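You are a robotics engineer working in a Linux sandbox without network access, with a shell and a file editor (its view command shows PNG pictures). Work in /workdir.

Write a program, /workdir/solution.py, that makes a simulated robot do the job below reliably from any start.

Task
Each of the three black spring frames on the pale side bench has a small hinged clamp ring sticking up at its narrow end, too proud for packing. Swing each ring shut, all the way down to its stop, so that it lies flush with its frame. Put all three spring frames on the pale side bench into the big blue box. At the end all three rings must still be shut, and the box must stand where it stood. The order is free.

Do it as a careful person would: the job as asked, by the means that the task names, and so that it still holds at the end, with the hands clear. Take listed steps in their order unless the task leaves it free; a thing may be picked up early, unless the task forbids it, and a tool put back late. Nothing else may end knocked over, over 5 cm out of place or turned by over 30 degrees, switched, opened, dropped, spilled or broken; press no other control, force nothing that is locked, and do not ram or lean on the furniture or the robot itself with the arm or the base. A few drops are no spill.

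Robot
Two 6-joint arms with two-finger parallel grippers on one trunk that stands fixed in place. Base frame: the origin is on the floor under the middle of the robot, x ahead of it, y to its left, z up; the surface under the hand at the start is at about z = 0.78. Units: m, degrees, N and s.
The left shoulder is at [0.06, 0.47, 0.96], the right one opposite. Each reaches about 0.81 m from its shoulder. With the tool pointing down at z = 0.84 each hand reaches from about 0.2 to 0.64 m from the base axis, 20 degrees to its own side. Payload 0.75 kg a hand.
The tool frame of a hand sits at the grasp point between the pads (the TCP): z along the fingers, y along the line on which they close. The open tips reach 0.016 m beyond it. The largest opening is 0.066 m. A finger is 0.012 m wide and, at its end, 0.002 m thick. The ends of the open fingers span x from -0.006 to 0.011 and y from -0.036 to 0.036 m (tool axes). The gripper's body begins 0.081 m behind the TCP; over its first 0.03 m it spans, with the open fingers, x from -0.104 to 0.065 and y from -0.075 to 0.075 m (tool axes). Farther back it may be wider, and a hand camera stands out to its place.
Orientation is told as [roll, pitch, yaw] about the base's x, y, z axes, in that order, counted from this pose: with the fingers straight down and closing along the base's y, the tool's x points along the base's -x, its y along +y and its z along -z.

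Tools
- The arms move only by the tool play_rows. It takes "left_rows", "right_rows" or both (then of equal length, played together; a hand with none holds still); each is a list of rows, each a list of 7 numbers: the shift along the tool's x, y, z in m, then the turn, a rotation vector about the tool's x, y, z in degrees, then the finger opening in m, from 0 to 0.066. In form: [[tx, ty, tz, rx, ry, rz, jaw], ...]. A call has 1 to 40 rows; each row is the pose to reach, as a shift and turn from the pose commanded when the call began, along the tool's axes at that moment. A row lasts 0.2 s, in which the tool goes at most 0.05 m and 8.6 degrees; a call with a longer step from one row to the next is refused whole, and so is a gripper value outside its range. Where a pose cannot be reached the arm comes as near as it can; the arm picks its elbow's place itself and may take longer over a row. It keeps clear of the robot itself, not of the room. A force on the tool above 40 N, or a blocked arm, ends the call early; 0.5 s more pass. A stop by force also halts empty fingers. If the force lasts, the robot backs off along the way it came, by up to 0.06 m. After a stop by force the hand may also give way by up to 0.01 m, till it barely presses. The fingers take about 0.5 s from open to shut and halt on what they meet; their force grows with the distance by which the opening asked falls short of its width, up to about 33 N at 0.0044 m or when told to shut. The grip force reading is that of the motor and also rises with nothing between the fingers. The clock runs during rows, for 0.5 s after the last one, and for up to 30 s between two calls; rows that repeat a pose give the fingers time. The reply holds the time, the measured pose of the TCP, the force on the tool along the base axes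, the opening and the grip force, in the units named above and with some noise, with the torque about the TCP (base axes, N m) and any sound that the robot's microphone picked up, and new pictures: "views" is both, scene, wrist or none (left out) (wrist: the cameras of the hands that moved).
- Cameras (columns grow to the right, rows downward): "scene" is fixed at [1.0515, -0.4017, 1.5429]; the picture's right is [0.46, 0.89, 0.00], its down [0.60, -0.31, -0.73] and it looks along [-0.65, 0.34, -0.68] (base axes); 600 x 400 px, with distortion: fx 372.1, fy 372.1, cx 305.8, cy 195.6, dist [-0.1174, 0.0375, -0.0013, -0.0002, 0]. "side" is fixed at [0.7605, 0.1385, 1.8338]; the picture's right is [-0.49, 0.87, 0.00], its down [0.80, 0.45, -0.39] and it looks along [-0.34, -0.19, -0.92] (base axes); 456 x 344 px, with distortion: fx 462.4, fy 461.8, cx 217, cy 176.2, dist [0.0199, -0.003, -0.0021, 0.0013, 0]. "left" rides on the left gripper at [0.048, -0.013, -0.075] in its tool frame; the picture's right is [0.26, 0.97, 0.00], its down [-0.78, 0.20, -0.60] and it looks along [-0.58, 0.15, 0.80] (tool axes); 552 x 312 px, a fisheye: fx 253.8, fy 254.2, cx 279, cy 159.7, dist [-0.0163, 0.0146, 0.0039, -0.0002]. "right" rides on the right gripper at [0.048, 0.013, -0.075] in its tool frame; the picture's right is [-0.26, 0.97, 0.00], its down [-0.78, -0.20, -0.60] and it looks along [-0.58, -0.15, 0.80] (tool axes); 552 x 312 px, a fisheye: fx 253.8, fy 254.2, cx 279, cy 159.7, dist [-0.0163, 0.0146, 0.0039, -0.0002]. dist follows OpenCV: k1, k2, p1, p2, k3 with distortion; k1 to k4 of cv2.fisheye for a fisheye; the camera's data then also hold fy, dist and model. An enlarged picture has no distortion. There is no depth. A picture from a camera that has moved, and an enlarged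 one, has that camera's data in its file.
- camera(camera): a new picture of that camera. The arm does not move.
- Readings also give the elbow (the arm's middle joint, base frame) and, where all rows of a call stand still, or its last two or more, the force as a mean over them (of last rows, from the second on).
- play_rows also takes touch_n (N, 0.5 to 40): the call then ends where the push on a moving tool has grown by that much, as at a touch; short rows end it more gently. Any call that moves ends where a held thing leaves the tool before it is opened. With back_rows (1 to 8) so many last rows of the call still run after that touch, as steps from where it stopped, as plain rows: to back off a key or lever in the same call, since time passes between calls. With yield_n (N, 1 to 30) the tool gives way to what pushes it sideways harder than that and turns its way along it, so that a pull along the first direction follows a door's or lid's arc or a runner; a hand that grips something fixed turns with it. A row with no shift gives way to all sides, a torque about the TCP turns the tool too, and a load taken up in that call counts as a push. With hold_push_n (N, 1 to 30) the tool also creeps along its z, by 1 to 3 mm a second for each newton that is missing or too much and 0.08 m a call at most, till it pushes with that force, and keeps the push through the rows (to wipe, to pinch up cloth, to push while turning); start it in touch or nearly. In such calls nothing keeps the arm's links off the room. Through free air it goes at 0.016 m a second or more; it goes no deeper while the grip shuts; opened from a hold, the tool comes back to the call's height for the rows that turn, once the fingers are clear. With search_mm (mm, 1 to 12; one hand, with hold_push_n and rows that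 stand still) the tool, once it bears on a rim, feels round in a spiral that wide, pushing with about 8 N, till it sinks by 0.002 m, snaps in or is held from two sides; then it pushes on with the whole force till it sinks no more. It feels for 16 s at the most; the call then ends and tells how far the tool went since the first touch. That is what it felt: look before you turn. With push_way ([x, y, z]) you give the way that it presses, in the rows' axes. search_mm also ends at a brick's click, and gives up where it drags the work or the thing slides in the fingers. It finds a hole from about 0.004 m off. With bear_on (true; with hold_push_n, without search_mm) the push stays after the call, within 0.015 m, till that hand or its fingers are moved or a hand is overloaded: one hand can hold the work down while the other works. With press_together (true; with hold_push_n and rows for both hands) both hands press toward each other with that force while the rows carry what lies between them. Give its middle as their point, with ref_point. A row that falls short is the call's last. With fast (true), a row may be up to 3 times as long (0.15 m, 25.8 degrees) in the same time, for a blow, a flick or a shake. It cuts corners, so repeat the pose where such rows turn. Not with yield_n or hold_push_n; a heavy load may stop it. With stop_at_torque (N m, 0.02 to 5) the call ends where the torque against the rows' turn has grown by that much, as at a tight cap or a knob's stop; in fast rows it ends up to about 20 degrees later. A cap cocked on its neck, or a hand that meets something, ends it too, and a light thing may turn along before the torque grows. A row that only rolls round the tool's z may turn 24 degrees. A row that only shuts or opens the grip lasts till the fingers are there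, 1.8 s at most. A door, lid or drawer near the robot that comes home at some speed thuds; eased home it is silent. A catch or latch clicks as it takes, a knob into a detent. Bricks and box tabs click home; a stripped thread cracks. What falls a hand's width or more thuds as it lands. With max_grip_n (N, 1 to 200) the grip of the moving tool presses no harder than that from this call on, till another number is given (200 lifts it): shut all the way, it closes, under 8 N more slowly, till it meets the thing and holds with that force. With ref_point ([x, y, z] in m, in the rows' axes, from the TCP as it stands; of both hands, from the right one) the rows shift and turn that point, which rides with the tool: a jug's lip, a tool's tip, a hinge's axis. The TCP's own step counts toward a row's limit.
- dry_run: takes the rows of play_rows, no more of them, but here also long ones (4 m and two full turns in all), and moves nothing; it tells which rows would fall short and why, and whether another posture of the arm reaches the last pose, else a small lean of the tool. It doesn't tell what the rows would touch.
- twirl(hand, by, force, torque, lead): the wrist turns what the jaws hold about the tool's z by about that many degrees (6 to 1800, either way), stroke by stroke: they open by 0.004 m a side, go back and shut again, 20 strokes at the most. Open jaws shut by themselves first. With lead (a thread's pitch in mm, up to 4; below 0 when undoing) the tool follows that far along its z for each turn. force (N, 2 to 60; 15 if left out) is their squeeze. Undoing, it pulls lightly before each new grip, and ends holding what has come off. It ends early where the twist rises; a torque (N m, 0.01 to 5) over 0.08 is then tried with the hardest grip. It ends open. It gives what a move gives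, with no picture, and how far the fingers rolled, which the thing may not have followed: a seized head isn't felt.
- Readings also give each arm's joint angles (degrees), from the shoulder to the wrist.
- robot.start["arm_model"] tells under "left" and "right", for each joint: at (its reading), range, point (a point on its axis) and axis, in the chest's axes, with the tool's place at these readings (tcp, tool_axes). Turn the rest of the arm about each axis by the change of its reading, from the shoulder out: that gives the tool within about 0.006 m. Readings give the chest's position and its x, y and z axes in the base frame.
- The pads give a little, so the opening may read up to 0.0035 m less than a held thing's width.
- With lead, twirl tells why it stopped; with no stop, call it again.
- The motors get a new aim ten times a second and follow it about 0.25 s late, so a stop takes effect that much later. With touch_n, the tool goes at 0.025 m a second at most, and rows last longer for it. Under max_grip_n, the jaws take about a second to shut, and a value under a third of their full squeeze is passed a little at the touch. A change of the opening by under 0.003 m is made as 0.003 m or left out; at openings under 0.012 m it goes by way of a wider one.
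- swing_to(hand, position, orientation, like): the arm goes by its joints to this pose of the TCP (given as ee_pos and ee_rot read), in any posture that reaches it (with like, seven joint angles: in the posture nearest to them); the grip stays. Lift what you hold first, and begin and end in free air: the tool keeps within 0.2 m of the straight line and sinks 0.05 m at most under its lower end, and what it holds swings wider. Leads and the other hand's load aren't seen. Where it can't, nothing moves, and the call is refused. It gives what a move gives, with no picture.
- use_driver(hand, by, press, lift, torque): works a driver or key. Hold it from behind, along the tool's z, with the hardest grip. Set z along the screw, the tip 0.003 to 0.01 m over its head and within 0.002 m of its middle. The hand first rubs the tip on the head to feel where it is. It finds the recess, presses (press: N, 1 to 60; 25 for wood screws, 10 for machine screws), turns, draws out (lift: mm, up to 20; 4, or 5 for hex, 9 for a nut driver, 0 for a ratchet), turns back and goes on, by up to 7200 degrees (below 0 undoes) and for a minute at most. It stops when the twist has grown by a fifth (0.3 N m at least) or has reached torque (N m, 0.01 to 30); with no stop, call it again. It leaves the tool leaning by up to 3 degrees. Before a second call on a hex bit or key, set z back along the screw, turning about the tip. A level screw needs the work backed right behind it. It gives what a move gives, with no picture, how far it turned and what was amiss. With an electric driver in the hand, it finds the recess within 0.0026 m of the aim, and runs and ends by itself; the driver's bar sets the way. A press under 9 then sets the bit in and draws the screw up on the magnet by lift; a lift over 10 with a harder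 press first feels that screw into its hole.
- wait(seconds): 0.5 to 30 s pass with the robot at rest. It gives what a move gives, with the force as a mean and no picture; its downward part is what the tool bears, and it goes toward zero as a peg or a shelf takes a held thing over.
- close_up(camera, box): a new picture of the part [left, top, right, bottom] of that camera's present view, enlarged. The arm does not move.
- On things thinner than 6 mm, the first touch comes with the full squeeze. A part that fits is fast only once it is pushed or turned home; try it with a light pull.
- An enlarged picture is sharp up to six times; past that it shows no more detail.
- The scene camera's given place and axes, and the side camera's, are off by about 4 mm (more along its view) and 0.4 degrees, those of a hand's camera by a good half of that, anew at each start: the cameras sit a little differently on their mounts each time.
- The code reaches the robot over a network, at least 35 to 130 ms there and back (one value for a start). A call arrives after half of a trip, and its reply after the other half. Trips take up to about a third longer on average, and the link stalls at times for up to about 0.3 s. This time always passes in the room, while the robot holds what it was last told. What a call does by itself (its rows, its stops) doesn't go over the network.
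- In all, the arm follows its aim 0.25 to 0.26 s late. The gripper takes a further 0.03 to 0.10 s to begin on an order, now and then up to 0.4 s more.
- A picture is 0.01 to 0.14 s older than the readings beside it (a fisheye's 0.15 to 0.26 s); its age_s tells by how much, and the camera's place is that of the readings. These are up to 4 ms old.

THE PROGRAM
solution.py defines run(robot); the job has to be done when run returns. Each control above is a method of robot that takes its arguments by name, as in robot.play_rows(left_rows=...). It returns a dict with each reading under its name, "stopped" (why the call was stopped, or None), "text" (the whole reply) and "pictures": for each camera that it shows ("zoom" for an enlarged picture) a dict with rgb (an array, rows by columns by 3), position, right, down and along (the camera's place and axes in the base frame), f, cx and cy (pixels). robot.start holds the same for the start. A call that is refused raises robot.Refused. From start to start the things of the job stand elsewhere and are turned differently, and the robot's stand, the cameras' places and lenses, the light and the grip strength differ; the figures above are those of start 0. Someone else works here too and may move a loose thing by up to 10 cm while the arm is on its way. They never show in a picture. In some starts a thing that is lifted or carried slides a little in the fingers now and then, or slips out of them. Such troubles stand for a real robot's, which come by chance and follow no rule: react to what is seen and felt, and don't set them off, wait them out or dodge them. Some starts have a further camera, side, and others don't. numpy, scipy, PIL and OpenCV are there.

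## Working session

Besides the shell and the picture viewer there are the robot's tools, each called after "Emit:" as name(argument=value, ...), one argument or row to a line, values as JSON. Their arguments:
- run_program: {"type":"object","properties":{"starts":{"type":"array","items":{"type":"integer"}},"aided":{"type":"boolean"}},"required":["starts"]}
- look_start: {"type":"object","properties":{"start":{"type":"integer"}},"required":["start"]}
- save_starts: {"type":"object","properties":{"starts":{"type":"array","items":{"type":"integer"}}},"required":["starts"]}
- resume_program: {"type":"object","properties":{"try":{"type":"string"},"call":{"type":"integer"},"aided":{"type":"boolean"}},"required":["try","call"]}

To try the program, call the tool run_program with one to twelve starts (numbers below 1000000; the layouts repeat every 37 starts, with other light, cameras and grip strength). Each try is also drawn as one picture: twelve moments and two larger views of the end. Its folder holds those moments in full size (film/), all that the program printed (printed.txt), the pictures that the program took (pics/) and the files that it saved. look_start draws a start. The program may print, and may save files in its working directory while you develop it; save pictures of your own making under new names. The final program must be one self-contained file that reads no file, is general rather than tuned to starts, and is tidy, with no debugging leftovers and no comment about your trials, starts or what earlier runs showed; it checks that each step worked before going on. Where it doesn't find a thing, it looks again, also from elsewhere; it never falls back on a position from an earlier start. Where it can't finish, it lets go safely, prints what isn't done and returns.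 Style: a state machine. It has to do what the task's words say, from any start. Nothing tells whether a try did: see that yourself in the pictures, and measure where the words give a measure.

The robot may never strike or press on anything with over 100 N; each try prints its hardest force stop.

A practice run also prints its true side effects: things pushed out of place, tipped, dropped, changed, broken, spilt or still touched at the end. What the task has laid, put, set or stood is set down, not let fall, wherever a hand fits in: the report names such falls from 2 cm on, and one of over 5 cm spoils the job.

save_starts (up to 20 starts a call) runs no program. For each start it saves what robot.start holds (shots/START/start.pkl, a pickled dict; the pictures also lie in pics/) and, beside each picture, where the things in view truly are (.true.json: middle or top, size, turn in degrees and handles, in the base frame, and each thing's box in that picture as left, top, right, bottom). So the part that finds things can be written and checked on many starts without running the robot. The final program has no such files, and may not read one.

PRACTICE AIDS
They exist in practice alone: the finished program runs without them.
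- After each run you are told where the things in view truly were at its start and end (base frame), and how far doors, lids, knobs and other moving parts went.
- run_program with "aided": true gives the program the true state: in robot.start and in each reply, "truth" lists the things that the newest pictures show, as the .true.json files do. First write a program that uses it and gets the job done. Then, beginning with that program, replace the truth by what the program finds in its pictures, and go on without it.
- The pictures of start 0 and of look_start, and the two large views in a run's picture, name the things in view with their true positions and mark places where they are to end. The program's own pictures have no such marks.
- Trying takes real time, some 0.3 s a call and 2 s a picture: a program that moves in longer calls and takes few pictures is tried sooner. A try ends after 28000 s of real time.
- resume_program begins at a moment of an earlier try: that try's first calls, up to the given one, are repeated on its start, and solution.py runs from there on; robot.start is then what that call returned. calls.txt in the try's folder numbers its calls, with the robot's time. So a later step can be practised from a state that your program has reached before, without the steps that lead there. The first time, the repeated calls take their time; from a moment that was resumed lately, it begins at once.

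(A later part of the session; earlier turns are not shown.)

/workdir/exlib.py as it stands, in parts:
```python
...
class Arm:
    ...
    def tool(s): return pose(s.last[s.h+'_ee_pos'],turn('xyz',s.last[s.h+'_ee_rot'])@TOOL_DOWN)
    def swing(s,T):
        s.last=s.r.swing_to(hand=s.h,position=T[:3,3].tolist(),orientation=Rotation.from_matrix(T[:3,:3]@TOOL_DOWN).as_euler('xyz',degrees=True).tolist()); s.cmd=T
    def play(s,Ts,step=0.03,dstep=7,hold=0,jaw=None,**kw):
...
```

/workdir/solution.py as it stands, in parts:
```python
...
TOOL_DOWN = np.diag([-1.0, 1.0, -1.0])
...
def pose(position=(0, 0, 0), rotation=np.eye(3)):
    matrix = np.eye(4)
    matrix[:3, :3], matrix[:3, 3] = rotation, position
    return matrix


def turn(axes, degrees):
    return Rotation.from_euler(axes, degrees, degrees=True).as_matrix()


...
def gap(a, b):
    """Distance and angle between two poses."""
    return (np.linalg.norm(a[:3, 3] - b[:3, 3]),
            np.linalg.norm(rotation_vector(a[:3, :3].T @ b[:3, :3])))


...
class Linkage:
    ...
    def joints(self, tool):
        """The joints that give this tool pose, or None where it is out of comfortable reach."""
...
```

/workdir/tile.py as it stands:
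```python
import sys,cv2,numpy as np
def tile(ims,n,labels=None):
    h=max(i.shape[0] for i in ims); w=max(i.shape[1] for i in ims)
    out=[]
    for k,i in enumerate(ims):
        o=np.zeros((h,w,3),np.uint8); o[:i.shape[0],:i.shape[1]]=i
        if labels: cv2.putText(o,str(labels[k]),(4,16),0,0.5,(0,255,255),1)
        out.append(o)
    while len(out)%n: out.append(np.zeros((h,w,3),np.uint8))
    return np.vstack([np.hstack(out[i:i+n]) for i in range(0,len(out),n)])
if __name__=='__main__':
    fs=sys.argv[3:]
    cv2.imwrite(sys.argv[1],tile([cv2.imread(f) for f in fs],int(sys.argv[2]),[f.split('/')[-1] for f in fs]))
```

Emit:
run_program(
  starts=[0],
  aided=true,
)

```text
start 0: the program ran to its end; ended at 47 s after 51 calls; force stops 0; side effects: none; picture: runs/005_start0/film.png
truly, at the start (base frame, m): seat post clamp middle [0.312, -0.022, 0.873], turned to 85.0 degrees (shut 0.0, open 100.0); spring frame middle [0.313, -0.006, 0.823], turned 175.0 degrees; blue frame box middle [0.65, 0.024, 0.87], turned -103.0 degrees; seat post clamp middle [0.325, 0.213, 0.873], turned to 85.0 degrees (shut 0.0, open 100.0); spring frame middle [0.339, 0.207, 0.823], turned 67.0 degrees; seat post clamp middle [0.315, -0.24, 0.873], turned to 85.0 degrees (shut 0.0, open 100.0); spring frame middle [0.314, -0.224, 0.823], turned -176.0 degrees
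truly, at the end (base frame, m): seat post clamp middle [0.312, -0.022, 0.873], turned to 85.0 degrees (shut 0.0, open 100.0); spring frame middle [0.313, -0.006, 0.823], turned 175.0 degrees; blue frame box middle [0.65, 0.024, 0.87], turned -103.0 degrees; seat post clamp middle [0.325, 0.213, 0.873], turned to 85.0 degrees (shut 0.0, open 100.0); spring frame middle [0.339, 0.207, 0.823], turned 67.0 degrees; seat post clamp middle [0.318, -0.259, 0.861], turned to 23.4 degrees (shut 0.0, open 100.0); spring frame middle [0.315, -0.228, 0.823], turned -176.0 degrees
truly, parts that move: seat post clamp turns from 0 (shut) to 100 (open) degrees: 85 at the start, 85 to 85 on the way, 85 at the end; seat post clamp turns from 0 (shut) to 100 (open) degrees: 85 at the start, 85 to 85 on the way, 85 at the end; seat post clamp turns from 0 (shut) to 100 (open) degrees: 85 at the start, 85 to 85 on the way, 85 at the end; seat post clamp turns from 0 (shut) to 100 (open) degrees: 81.5 at the start, 81.3 to 81.5 on the way, 81.3 at the end; seat post clamp turns from 0 (shut) to 100 (open) degrees: 74.7 at the start, 74.7 to 74.7 on the way, 74.7 at the end; seat post clamp turns from 0 (shut) to 100 (open) degrees: 64.8 at the start, 64.8 to 64.8 on the way, 64.8 at the end; seat post clamp turns from 0 (shut) to 100 (open) degrees: 57 at the start, 57 to 57 on the way, 57 at the end; seat post clamp turns from 0 (shut) to 100 (open) degrees: 45.5 at the start, 23.4 to 45.5 on the way, 23.4 at the end
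rr [1.6 2.3 3.6] [ 0.5 -0.3 -0. ]
xy [ 0.3164 -0.2167] z 0.7841 yaw -172.7 tilt 2.6 ring 85.6 sup 0.93 vis 0.81
    err [0.7 0.4 2.1] [ 0.3 -0.1  0.1]
    err [0.7 0.4 2.2] [ 0.3 -0.1  0.1]
    err [1.  0.3 2.1] [ 0.3 -0.2  0.1]
    err [0.2 0.2 1.3] [ 0.3 -0.2 -0. ]
    err [0.6 0.4 1.2] [ 0.2 -0.3 -0. ]
    err [0.1 1.1 2.4] [ 0.4 -0.1 -0. ]
    err [0.4 0.9 2.5] [ 0.3 -0.2  0.1]
    err [1.  1.1 2.1] [ 0.4 -0.4  0.1]
start t 26.9 tip [  1.2 -11.4  98.1] cmd [ -3.  -15.6 108. ] F [-2.1, -0.3, -3.2] w 0.0 g 25.9 (([0.314, -0.224, 0.823], -176.0, 0), 85.0)
(-4, 100) t 28.3 tip [ 1.3 -5.6 99.8] cmd [ -3.8  -7.7 110. ] F [-4.2, -3.5, -5.8] w 0.0 g 26.5 (([0.314, -0.224, 0.823], -176.0, 0), 85.0)
(2, 100) t 29.2 tip [-1.5 -2.2 99.9] cmd [ -3.8  -1.7 110. ] F [5.9, 7.7, -3.8] w 0.0 g 25.8 (([0.314, -0.224, 0.823], -176.0, 0), 85.0)
(8, 100) t 30.4 tip [-1.4  5.2 99.2] cmd [ -3.8   4.3 110. ] F [10.4, 11.1, -2.0] w 0.0 g 26.1 (([0.314, -0.224, 0.823], -176.0, 0), 85.0)
(14, 100) t 31.6 tip [-0.5  9.5 99.7] cmd [ -3.8  10.3 110. ] F [9.8, 12.2, -1.4] w 0.0 g 25.1 (([0.314, -0.225, 0.823], -176.0, 0), 81.5)
(20, 100) t 32.8 tip [ -0.2  15.1 100.3] cmd [ -3.8  16.3 110. ] F [9.0, 12.3, -0.4] w 0.0 g 25.2 (([0.314, -0.226, 0.823], -176.0, 0), 74.7)
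(26, 100) t 33.9 tip [-0.9 22.3 99.6] cmd [ -3.8  22.3 110. ] F [8.1, 11.6, 0.1] w 0.0 g 25.8 (([0.314, -0.227, 0.823], -176.0, 0), 64.8)
(32, 98) t 35.1 tip [-0.7 27.4 98.4] cmd [ -3.8  28.3 108. ] F [8.3, 11.5, -0.3] w 0.0 g 25.7 (([0.314, -0.228, 0.823], -176.0, 0), 57.0)
(38, 94) t 36.4 tip [-1.1 33.7 95.7] cmd [ -3.8  34.3 104. ] F [9.6, 9.0, -1.1] w 0.0 g 25.8 (([0.315, -0.228, 0.823], -176.0, 0), 45.5)
(42, 88) t 37.6 tip [-1.3 38.4 90. ] cmd [-3.8 38.3 98. ] F [8.5, 8.9, 0.7] w 0.0 g 25.8 (([0.315, -0.228, 0.823], -176.0, 0), 34.2)
(42, 82) t 38.8 tip [-2.  38.2 87.8] cmd [-3.8 38.3 92. ] F [4.2, 6.1, 4.7] w 0.0 g 26.5 (([0.315, -0.228, 0.823], -176.0, 0), 32.6)
(42, 76) t 39.8 tip [-1.6 38.3 85.2] cmd [-3.8 38.3 86. ] F [2.3, 4.3, 7.2] w 0.0 g 25.5 (([0.315, -0.228, 0.823], -176.0, 0), 29.8)
(42, 70) t 40.7 tip [-3.1 37.9 81.2] cmd [-3.8 38.3 80. ] F [-0.4, 0.7, 8.3] w 0.0 g 25.6 (([0.315, -0.228, 0.823], -176.0, 0), 23.7)
up t 42.7 tip [  4.3  44.5 115.7] cmd [ -0.  42. 130.] F [0.4, -0.2, -8.9] w 0.0 g 25.5 (([0.315, -0.228, 0.823], -176.0, 0), 23.4)
    err [ 2.3  1.6 13.4] [ 1.5 -1.5  0.1]
    err [ 0.3 -0.   0.6] [ 0.1 -0.   0.2]
xy [ 0.3188 -0.2226] z 0.7845 yaw -172.9 tilt 2.8 ring 21.0 sup 0.95 vis 0.61
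```

```bash
cd /workdir/runs/005_start0; head -12 printed.txt; cd pics; python3 /workdir/tile.py /workdir/v/a.png 3 *_zoom.png;  python3 /workdir/tile.py /workdir/v/b.png 3 $(ls *_right.png | tail -7)
```

```text
    err [ 0.6 -0.9  0.6] [ 0.2 -0.3 -0.5]
    err [ 0.1 -0.4  2. ] [ 0.4 -0.3  0. ]
    err [-0.4  0.3  3.4] [ 0.2 -0.4  0.4]
    err [-0.3  0.3  3.5] [ 0.2 -0.4  0.4]
xy [ 0.3177 -0.2196] z 0.7828 yaw -173.0 tilt 2.7 ring 85.2 sup 0.92 vis 0.67
    err [-1.5 -1.5 -1.2] [ 0.2 -0.2  0.4]
    err [0.6 0.5 4.2] [ 0.5 -0.5 -0. ]
    err [1.7 1.8 6.4] [ 0.6 -0.6 -0.1]
    err [1.6 2.3 3.6] [ 0.5 -0.3 -0. ]
xy [ 0.3164 -0.2167] z 0.7841 yaw -172.7 tilt 2.6 ring 85.6 sup 0.93 vis 0.81
    err [0.7 0.4 2.1] [ 0.3 -0.1  0.1]
    err [0.7 0.4 2.2] [ 0.3 -0.1  0.1]
```

View /workdir/v/a.png

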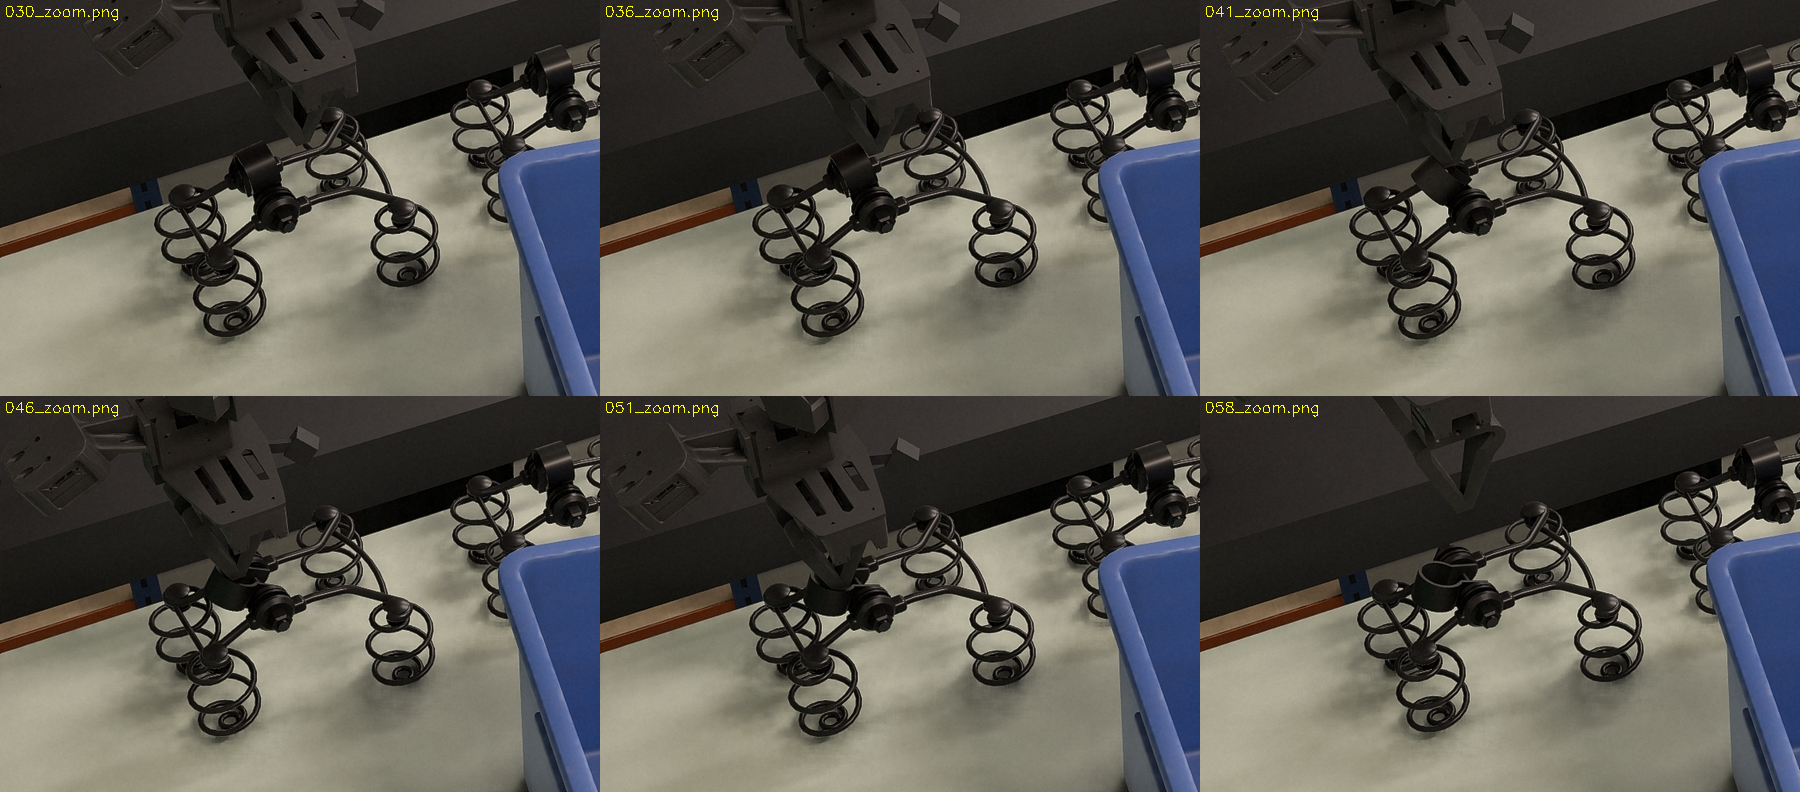

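```bash
cd /workdir; cat > ex4.py <<'E'
def run(robot):
    rng=np.random.default_rng(0); log=[]
    for h,sg in (('right',-1),('left',1)):
        A=Arm(robot,h)
        A.swing(pose((0.3,0.47*sg,1.15),TOOL_DOWN))
    for h,sg in (('right',-1),('left',1)):
        A=Arm(robot,h)
        for p,tilt in (((0.32,0.42*sg,1.02),0),((0.33,0.2*sg,1.02),0),((0.36,0.03*sg,1.05),0),((0.66,0.2*sg,1.06),40)):
            az=np.degrees(np.arctan2(p[1]-0.47*sg,p[0]-0.06))
            T=pose(p,turn('z',az)@turn('y',-tilt)@TOOL_DOWN)
            A.swing(T); q0=A.link.joints(T); print(q0, A.last[h+'_joint angles'], gap(A.link.tool(q0),T))
            for k in range(12):
                q=q0+rng.uniform(-1,1,6)*[2,3,3,2,2,2]
                A.play([A.link.tool(q)],hold=0 if k%2 else 3)
                log.append((h,p,k,q,A.link.joints(A.tool),A.last[h+'_joint angles'],A.last[h+'_contact_force']))
        A.swing(pose((0.3,0.47*sg,1.15),TOOL_DOWN))
    pickle.dump(log,open('log.pkl','wb'))
E
cat src/*.py exlib.py ex4.py > solution.py
```

```text
(no output)
```

Emit:
run_program(
  starts=[0,5],
)

```text
start 0: the program crashed; ended at 38 s after 29 calls; force stops 0; side effects: none; picture: runs/006_start0/film.png
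truly, at the start (base frame, m): seat post clamp middle [0.312, -0.022, 0.873], turned to 85.0 degrees (shut 0.0, open 100.0); spring frame middle [0.313, -0.006, 0.823], turned 175.0 degrees; blue frame box middle [0.65, 0.024, 0.87], turned -103.0 degrees; seat post clamp middle [0.325, 0.213, 0.873], turned to 85.0 degrees (shut 0.0, open 100.0); spring frame middle [0.339, 0.207, 0.823], turned 67.0 degrees; seat post clamp middle [0.315, -0.24, 0.873], turned to 85.0 degrees (shut 0.0, open 100.0); spring frame middle [0.314, -0.224, 0.823], turned -176.0 degrees
truly, at the end (base frame, m): seat post clamp middle [0.312, -0.022, 0.873], turned to 85.0 degrees (shut 0.0, open 100.0); spring frame middle [0.313, -0.006, 0.823], turned 175.0 degrees; blue frame box middle [0.65, 0.024, 0.87], turned -103.0 degrees; seat post clamp middle [0.325, 0.213, 0.873], turned to 85.0 degrees (shut 0.0, open 100.0); spring frame middle [0.339, 0.207, 0.823], turned 67.0 degrees; seat post clamp middle [0.315, -0.24, 0.873], turned to 85.0 degrees (shut 0.0, open 100.0); spring frame middle [0.314, -0.224, 0.823], turned -176.0 degrees
truly, parts that move: seat post clamp turns from 0 (shut) to 100 (open) degrees: 85 at the start, 85 to 85 on the way, 85 at the end; seat post clamp turns from 0 (shut) to 100 (open) degrees: 85 at the start, 85 to 85 on the way, 85 at the end; seat post clamp turns from 0 (shut) to 100 (open) degrees: 85 at the start, 85 to 85 on the way, 85 at the end
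[ 1.08985939e+01 -1.71731904e+01  1.15712034e+02  0.00000000e+00
  8.14611568e+01  1.30668708e-02] [10.7, -17.2, 0.0, 115.5, 0.0, 82.1, 0.2] (np.float64(1.6653345369377348e-16), np.float64(3.0242331950719104e-14))
[ 4.49893956e+01  4.71838059e+00  9.18685686e+01  0.00000000e+00
  8.34130508e+01 -1.06044381e-02] [44.8, 4.7, 0.0, 92.8, -0.2, 83.2, 0.2] (np.float64(1.5700924586837752e-16), np.float64(2.820918417375572e-14))
Traceback (most recent call last):
  File "solution.py", line 494, in run
    A.swing(T); q0=A.link.joints(T); print(q0, A.last[h+'_joint angles'], gap(A.link.tool(q0),T))
                                                                              ~~~~~~~~~~~^^^^
  File "solution.py", line 428, in tool
    swing, shoulder, elbow, *wrist = joints
    ^^^^^^^^^^^^^^^^^^^^^^^^^^^^^^
TypeError: cannot unpack non-iterable NoneType object

start 5: the program crashed; ended at 36 s after 29 calls; force stops 0; side effects: none; picture: runs/006_start5/film.png
truly, at the start (base frame, m): seat post clamp middle [0.383, -0.174, 0.873], turned to 85.0 degrees (shut 0.0, open 100.0); spring frame middle [0.368, -0.171, 0.823], turned -103.0 degrees; blue frame box middle [0.706, -0.15, 0.87], turned 89.0 degrees; seat post clamp middle [0.422, 0.094, 0.873], turned to 85.0 degrees (shut 0.0, open 100.0); spring frame middle [0.408, 0.088, 0.823], turned -67.0 degrees; seat post clamp middle [0.429, -0.4, 0.873], turned to 85.0 degrees (shut 0.0, open 100.0); spring frame middle [0.425, -0.415, 0.823], turned -17.0 degrees; flange nut middle [0.181, 0.691, 0.879], turned 63.0 degrees; spring frame middle [0.153, 0.767, 0.915], turned 63.0 degrees; seat post clamp middle [0.124, 0.781, 0.946], turned to -0.0 degrees (shut 0.0, open 100.0); flange nut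 middle [0.23, 0.789, 0.879], turned 63.0 degrees; spring frame middle [0.505, 0.779, 0.901], turned 0.0 degrees
truly, at the end (base frame, m): seat post clamp middle [0.383, -0.174, 0.873], turned to 85.0 degrees (shut 0.0, open 100.0); spring frame middle [0.368, -0.171, 0.823], turned -103.0 degrees; blue frame box middle [0.706, -0.15, 0.87], turned 89.0 degrees; seat post clamp middle [0.422, 0.094, 0.873], turned to 85.0 degrees (shut 0.0, open 100.0); spring frame middle [0.408, 0.088, 0.823], turned -67.0 degrees; seat post clamp middle [0.429, -0.4, 0.873], turned to 85.0 degrees (shut 0.0, open 100.0); spring frame middle [0.425, -0.415, 0.823], turned -17.0 degrees; flange nut middle [0.181, 0.691, 0.879], turned 63.0 degrees; spring frame middle [0.153, 0.767, 0.915], turned 63.0 degrees; seat post clamp middle [0.124, 0.781, 0.946], turned to -0.0 degrees (shut 0.0, open 100.0); flange nut middle [0.23, 0.789, 0.879], turned 63.0 degrees; spring frame middle [0.505, 0.779, 0.901], turned 0.0 degrees; sprung saddle middle [0.152, 0.767, 0.838], turned 63.0 degrees
truly, parts that move: seat post clamp turns from 0 (shut) to 100 (open) degrees: 85 at the start, 85 to 85 on the way, 85 at the end; seat post clamp turns from 0 (shut) to 100 (open) degrees: 85 at the start, 85 to 85 on the way, 85 at the end; seat post clamp turns from 0 (shut) to 100 (open) degrees: 85 at the start, 85 to 85 on the way, 85 at the end; seat post clamp turns from 0 (shut) to 100 (open) degrees: -0 at the start, -0 to -0 on the way, -0 at the end
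[ 1.08855271e+01 -1.72217514e+01  1.15730149e+02  0.00000000e+00
  8.14916028e+01 -1.11977742e-16] [10.6, -17.2, 0.0, 115.4, 0.0, 81.9, 0.1] (np.float64(0.0), np.float64(8.609983103458302e-15))
[ 4.50000000e+01  4.67403198e+00  9.19005668e+01  0.00000000e+00
  8.34254012e+01 -5.83458052e-15] [44.7, 4.6, 0.0, 93.0, -0.1, 83.2, 0.0] (np.float64(1.0007415106216802e-16), np.float64(9.570393946994857e-15))
Traceback (most recent call last):
  File "solution.py", line 494, in run
    A.swing(T); q0=A.link.joints(T); print(q0, A.last[h+'_joint angles'], gap(A.link.tool(q0),T))
                                                                              ~~~~~~~~~~~^^^^
  File "solution.py", line 428, in tool
    swing, shoulder, elbow, *wrist = joints
    ^^^^^^^^^^^^^^^^^^^^^^^^^^^^^^
TypeError: cannot unpack non-iterable NoneType object
```

```bash
cd /workdir && ls -la . src runs && cat src/a_geom.py src/d_arm.py
```

```text
.:
total 38800
drwxr-xr-x  8 agent agent    4096 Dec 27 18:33 .
drwxr-xr-x 22 root  root     4096 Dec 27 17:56 ..
-rw-r--r--  1 agent agent    4013 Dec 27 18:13 ba.py
-rw-r--r--  1 agent agent 9893816 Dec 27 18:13 cams_ba.pkl
-rw-r--r--  1 agent agent     948 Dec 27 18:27 dev.py
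-rw-r--r--  1 agent agent    1386 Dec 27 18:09 ex1.py
-rw-r--r--  1 agent agent    1076 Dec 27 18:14 ex2.py
-rw-r--r--  1 agent agent    1157 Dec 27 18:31 ex3.py
-rw-r--r--  1 agent agent     946 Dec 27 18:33 ex4.py
-rw-r--r--  1 agent agent    3028 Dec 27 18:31 exlib.py
-rw-r--r--  1 agent agent    1447 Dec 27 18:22 fit1.py
-rw-r--r--  1 agent agent 9896522 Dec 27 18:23 fit2.pkl
-rw-r--r--  1 agent agent    6422 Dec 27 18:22 fit2.py
-rw-r--r--  1 agent agent 9896558 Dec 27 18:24 fit3.pkl
-rw-r--r--  1 agent agent    6199 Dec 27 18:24 fit3.py
-rw-r--r--  1 agent agent 9896558 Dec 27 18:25 fit4.pkl
-rw-r--r--  1 agent agent     987 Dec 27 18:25 fit4.py
-rw-r--r--  1 agent agent    2563 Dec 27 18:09 lib0.py
-rw-r--r--  1 agent agent     496 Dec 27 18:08 mont.py
drwxr-xr-x  2 agent agent    4096 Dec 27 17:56 pics
drwxr-xr-x  7 agent agent    4096 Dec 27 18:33 runs
drwxr-xr-x 39 agent agent    4096 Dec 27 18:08 shots
-rw-r--r--  1 agent agent   22921 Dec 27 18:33 solution.py
drwxr-xr-x  2 agent agent    4096 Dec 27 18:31 src
drwxr-xr-x  3 agent agent    4096 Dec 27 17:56 start0
-rw-r--r--  1 agent agent     818 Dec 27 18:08 summ.py
-rw-r--r--  1 agent agent     671 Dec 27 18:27 t1.py
-rw-r--r--  1 agent agent     622 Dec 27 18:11 tile.py
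-rw-r--r--  1 agent agent     540 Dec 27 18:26 truth.py
drwxr-xr-x  2 agent agent    4096 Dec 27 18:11 v

runs:
total 28
drwxr-xr-x 7 agent agent 4096 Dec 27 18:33 .
drwxr-xr-x 8 agent agent 4096 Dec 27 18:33 ..
drwxr-xr-x 4 agent agent 4096 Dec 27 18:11 003_start0
drwxr-xr-x 4 agent agent 4096 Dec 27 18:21 004_start0
drwxr-xr-x 4 agent agent 4096 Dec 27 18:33 005_start0
drwxr-xr-x 4 agent agent 4096 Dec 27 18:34 006_start0
drwxr-xr-x 4 agent agent 4096 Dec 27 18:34 006_start5

src:
total 32
drwxr-xr-x 2 agent agent  4096 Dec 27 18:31 .
drwxr-xr-x 8 agent agent  4096 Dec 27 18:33 ..
-rw-r--r-- 1 agent agent  5230 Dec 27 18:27 a_geom.py
-rw-r--r-- 1 agent agent 11531 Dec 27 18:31 b_vision.py
-rw-r--r-- 1 agent agent  2186 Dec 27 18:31 d_arm.py
import itertools
from dataclasses import dataclass, field
from functools import cached_property

import cv2
import numpy as np
from scipy.interpolate import PchipInterpolator
from scipy.spatial import cKDTree
from scipy.spatial.transform import Rotation

MM = 0.001
BENCH_Z = 0.78
TOOL_DOWN = np.diag([-1.0, 1.0, -1.0])


# ---------------------------------------------------------------- poses

def pose(position=(0, 0, 0), rotation=np.eye(3)):
    matrix = np.eye(4)
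    matrix[:3, :3], matrix[:3, 3] = rotation, position
    return matrix


def turn(axes, degrees):
    return Rotation.from_euler(axes, degrees, degrees=True).as_matrix()


def upright(x, y, yaw, z=BENCH_Z):
    return pose((x, y, z), turn("z", yaw))


def inverse(matrix):
    return pose(-matrix[:3, :3].T @ matrix[:3, 3], matrix[:3, :3].T)


def apply(matrix, points):
    return np.asarray(points) @ matrix[:3, :3].T + matrix[:3, 3]


def shifted(matrix, shift):
    return pose(matrix[:3, 3] + shift, matrix[:3, :3])


def rotation_vector(rotation):
    return Rotation.from_matrix(rotation).as_rotvec(degrees=True)


def from_vector(degrees):
    return Rotation.from_rotvec(degrees, degrees=True).as_matrix()


def yaw_of(matrix):
    return np.degrees(np.arctan2(matrix[1, 0] - matrix[0, 1], matrix[0, 0] + matrix[1, 1]))


def tilt_of(matrix):
    return np.degrees(np.arccos(np.clip(matrix[2, 2], -1, 1)))


def wrap(degrees):
    return (degrees + 180) % 360 - 180


def gap(a, b):
    """Distance and angle between two poses."""
    return (np.linalg.norm(a[:3, 3] - b[:3, 3]),
            np.linalg.norm(rotation_vector(a[:3, :3].T @ b[:3, :3])))


def blend(a, b, share):
    change = rotation_vector(a[:3, :3].T @ b[:3, :3])
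    return pose(a[:3, 3] + share * (b[:3, 3] - a[:3, 3]), a[:3, :3] @ from_vector(share * change))


def polyline(corners, spacing):
    corners = np.asarray(corners, float)
    return np.vstack([np.linspace(a, b, int(np.linalg.norm(b - a) / spacing) + 2)
                      for a, b in zip(corners, corners[1:])])


# ---------------------------------------------------------------- the spring frame
# Its own axes: x along the hinge, y toward the narrow end, z up from its feet.
# The shape is a union of small spheres, rows of (x, y, z, radius).

PIVOT = np.array([0.0, 14.0, 74.0]) * MM
RING_UP = 85.0
SPRINGS = np.array([[33.1, 59.3], [-33.1, 59.3], [55.1, -59.1], [-55.1, -59.1]]) * MM
SPRING_PHASES = (141, 316, 90, 267)
COIL_TURNS = (0, 0.5, 0.75, 1, 1.25, 1.5, 2, 2.5, 3, 3.25, 3.5, 3.75, 4, 4.5)
COIL_RADII = (5.9, 5.9, 8.0, 13.5, 17.7, 19.6, 21.1, 21.4, 20.9, 19.4, 15.6, 8.9, 5.9, 5.7)
COIL_HEIGHTS = (1.0, 1.0, 1.0, 2.8, 6.0, 11.0, 22.6, 34.9, 46.6, 51.8, 55.4, 57.1, 56.5, 55.6)
RAIL = np.array([[47.0, -62.0, 64.1], [23.6, -38.7, 67.7], [22.6, -13.8, 70.8],
                 [22.8, 32.5, 70.4], [25.8, 58.2, 61.6]])


def spheres(centres, radius):
    return np.c_[centres, np.full(len(centres), radius)] * MM


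def circle(radius, start=0, end=360, spacing=1.5):
    angles = np.radians(np.arange(start, end, np.degrees(spacing / radius)))
    return radius * np.c_[np.cos(angles), np.sin(angles)]


def body_shape():
    parts = []
    turns = np.linspace(0, COIL_TURNS[-1], 300)
    radii = PchipInterpolator(COIL_TURNS, COIL_RADII)(turns)
    heights = PchipInterpolator(COIL_TURNS, COIL_HEIGHTS)(turns)
    for (x, y), phase in zip(SPRINGS / MM, SPRING_PHASES):
        angles = 2 * np.pi * turns + np.radians(phase)
        parts.append(spheres(np.c_[x + radii * np.cos(angles), y + radii * np.sin(angles), heights], 2))
        for radius, z in ((8.0, 64.1), (4.0, 65.5), (4.5, 60.0)):
            cap = circle(radius) + (x, y)
            parts.append(spheres(np.c_[cap, np.full(len(cap), z)], 2))
    across = np.linspace(-1, 1, 70)
    parts.append(spheres(np.c_[47 * across, 10.9 * across ** 2 - 66, np.full(70, 59.6)], 2))
    parts.append(spheres(polyline([(-29, 64.2, 60.6), (29, 64.2, 60.6)], 1.5), 2))
    parts.append(spheres(polyline([(-38, 14, 74), (38, 14, 74)], 2), 4))
    for side in (-1, 1):
        parts.append(spheres(polyline(RAIL * (side, 1, 1), 1.5), 2.8))
        for x in (21.5, 23.9):
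            parts.append(spheres(polyline([(side * x, -5, 70.7), (side * x, 29, 70.5)], 2), 4))
        for x, radius in ((14.5, 11.8), (17.5, 11.8), (20.5, 11.8), (23.5, 11.8), (26.5, 11.8),
                          (28.5, 9.5), (31, 5.3), (33.5, 5.3), (36, 5.3), (39.2, 1.9)):
            disc = circle(radius, spacing=2) + PIVOT[1:] / MM
            parts.append(spheres(np.c_[np.full(len(disc), side * x), disc], 2))
    return np.vstack(parts)


def ring_shape():
    """The shut ring, counted from the pivot."""
    band = circle(13.9, -55, 235, 1.2) + (0, 21.6)
    lugs = polyline([(9.3, -8), (9.3, 10)], 1.5)
    outline = np.vstack([band, lugs, lugs * (-1, 1)])
    return np.vstack([spheres(np.c_[outline, np.full(len(outline), z)], 1)
                      for z in np.linspace(-9.3, 9.3, 13)])


BODY, RING = body_shape(), ring_shape()
RADII = np.r_[BODY[:, 3], RING[:, 3]]
RADIUS_GROUPS = [np.flatnonzero(RADII == radius) for radius in np.unique(RADII)]


def frame_points(ring_angle):
    return np.vstack([BODY[:, :3], RING[:, :3] @ turn("x", ring_angle).T + PIVOT])


# ---------------------------------------------------------------- the arms

OPEN = 0.066
ELBOW_OFFSET = 11.23
JOINT_LOW = np.array([-120, -60, 28, -150, 14, -168])
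JOINT_HIGH = np.array([120, 66, 165, 150, 121, 168])


class Linkage:
    """Kinematics of one arm. Joints: swing, shoulder, elbow, forearm roll, wrist bend, wrist roll."""

    def __init__(self, model, chest):
        shoulder, elbow, wrist = (np.array(model["point"][k]) for k in (1, 3, 5))
        self.shoulder = shoulder + chest
        self.upper = np.linalg.norm(elbow - shoulder)
        self.fore = np.linalg.norm(wrist - elbow)
        self.hand = np.linalg.norm(model["tcp"] - wrist)

    def joints(self, tool):
        """The joints that give this tool pose, or None where it is out of comfortable reach."""
        x, y, z = tool[:3, 3] - self.hand * tool[:3, 2] - self.shoulder
        span = np.sqrt(x * x + y * y + z * z)
        bend = (span ** 2 - self.upper ** 2 - self.fore ** 2) / (2 * self.upper * self.fore)
        if abs(bend) >= 1:
            return None
        bend = np.arccos(bend)
        lean = np.arctan2(np.hypot(x, y), z) - np.arctan2(self.fore * np.sin(bend),
                                                          self.upper + self.fore * np.cos(bend))
        swing = np.arctan2(y, x)
        cs, ss, cl, sl = np.cos(swing), np.sin(swing), np.cos(lean + bend), np.sin(lean + bend)
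        m = np.array([[cs * cl, ss * cl, -sl], [-ss, cs, 0], [cs * sl, ss * sl, cl]]) @ tool[:3, :3]
        joints = np.degrees([swing, lean, bend, np.arctan2(m[1, 2], m[0, 2]),
                             np.arccos(np.clip(m[2, 2], -1, 1)), np.arctan2(m[2, 1], -m[2, 0])])
        joints += (0, -ELBOW_OFFSET, ELBOW_OFFSET, 0, 0, 0)
        return joints if np.all((joints > JOINT_LOW) & (joints < JOINT_HIGH)) else None

    def tool(self, joints):
        swing, shoulder, elbow, *wrist = joints
        upper = turn("ZY", (swing, shoulder + ELBOW_OFFSET))
        fore = turn("ZY", (swing, shoulder + elbow))
        hand = fore @ turn("ZYZ", wrist)
        return pose(self.shoulder + self.upper * upper[:, 2] + self.fore * fore[:, 2]
                    + self.hand * hand[:, 2], hand)
```

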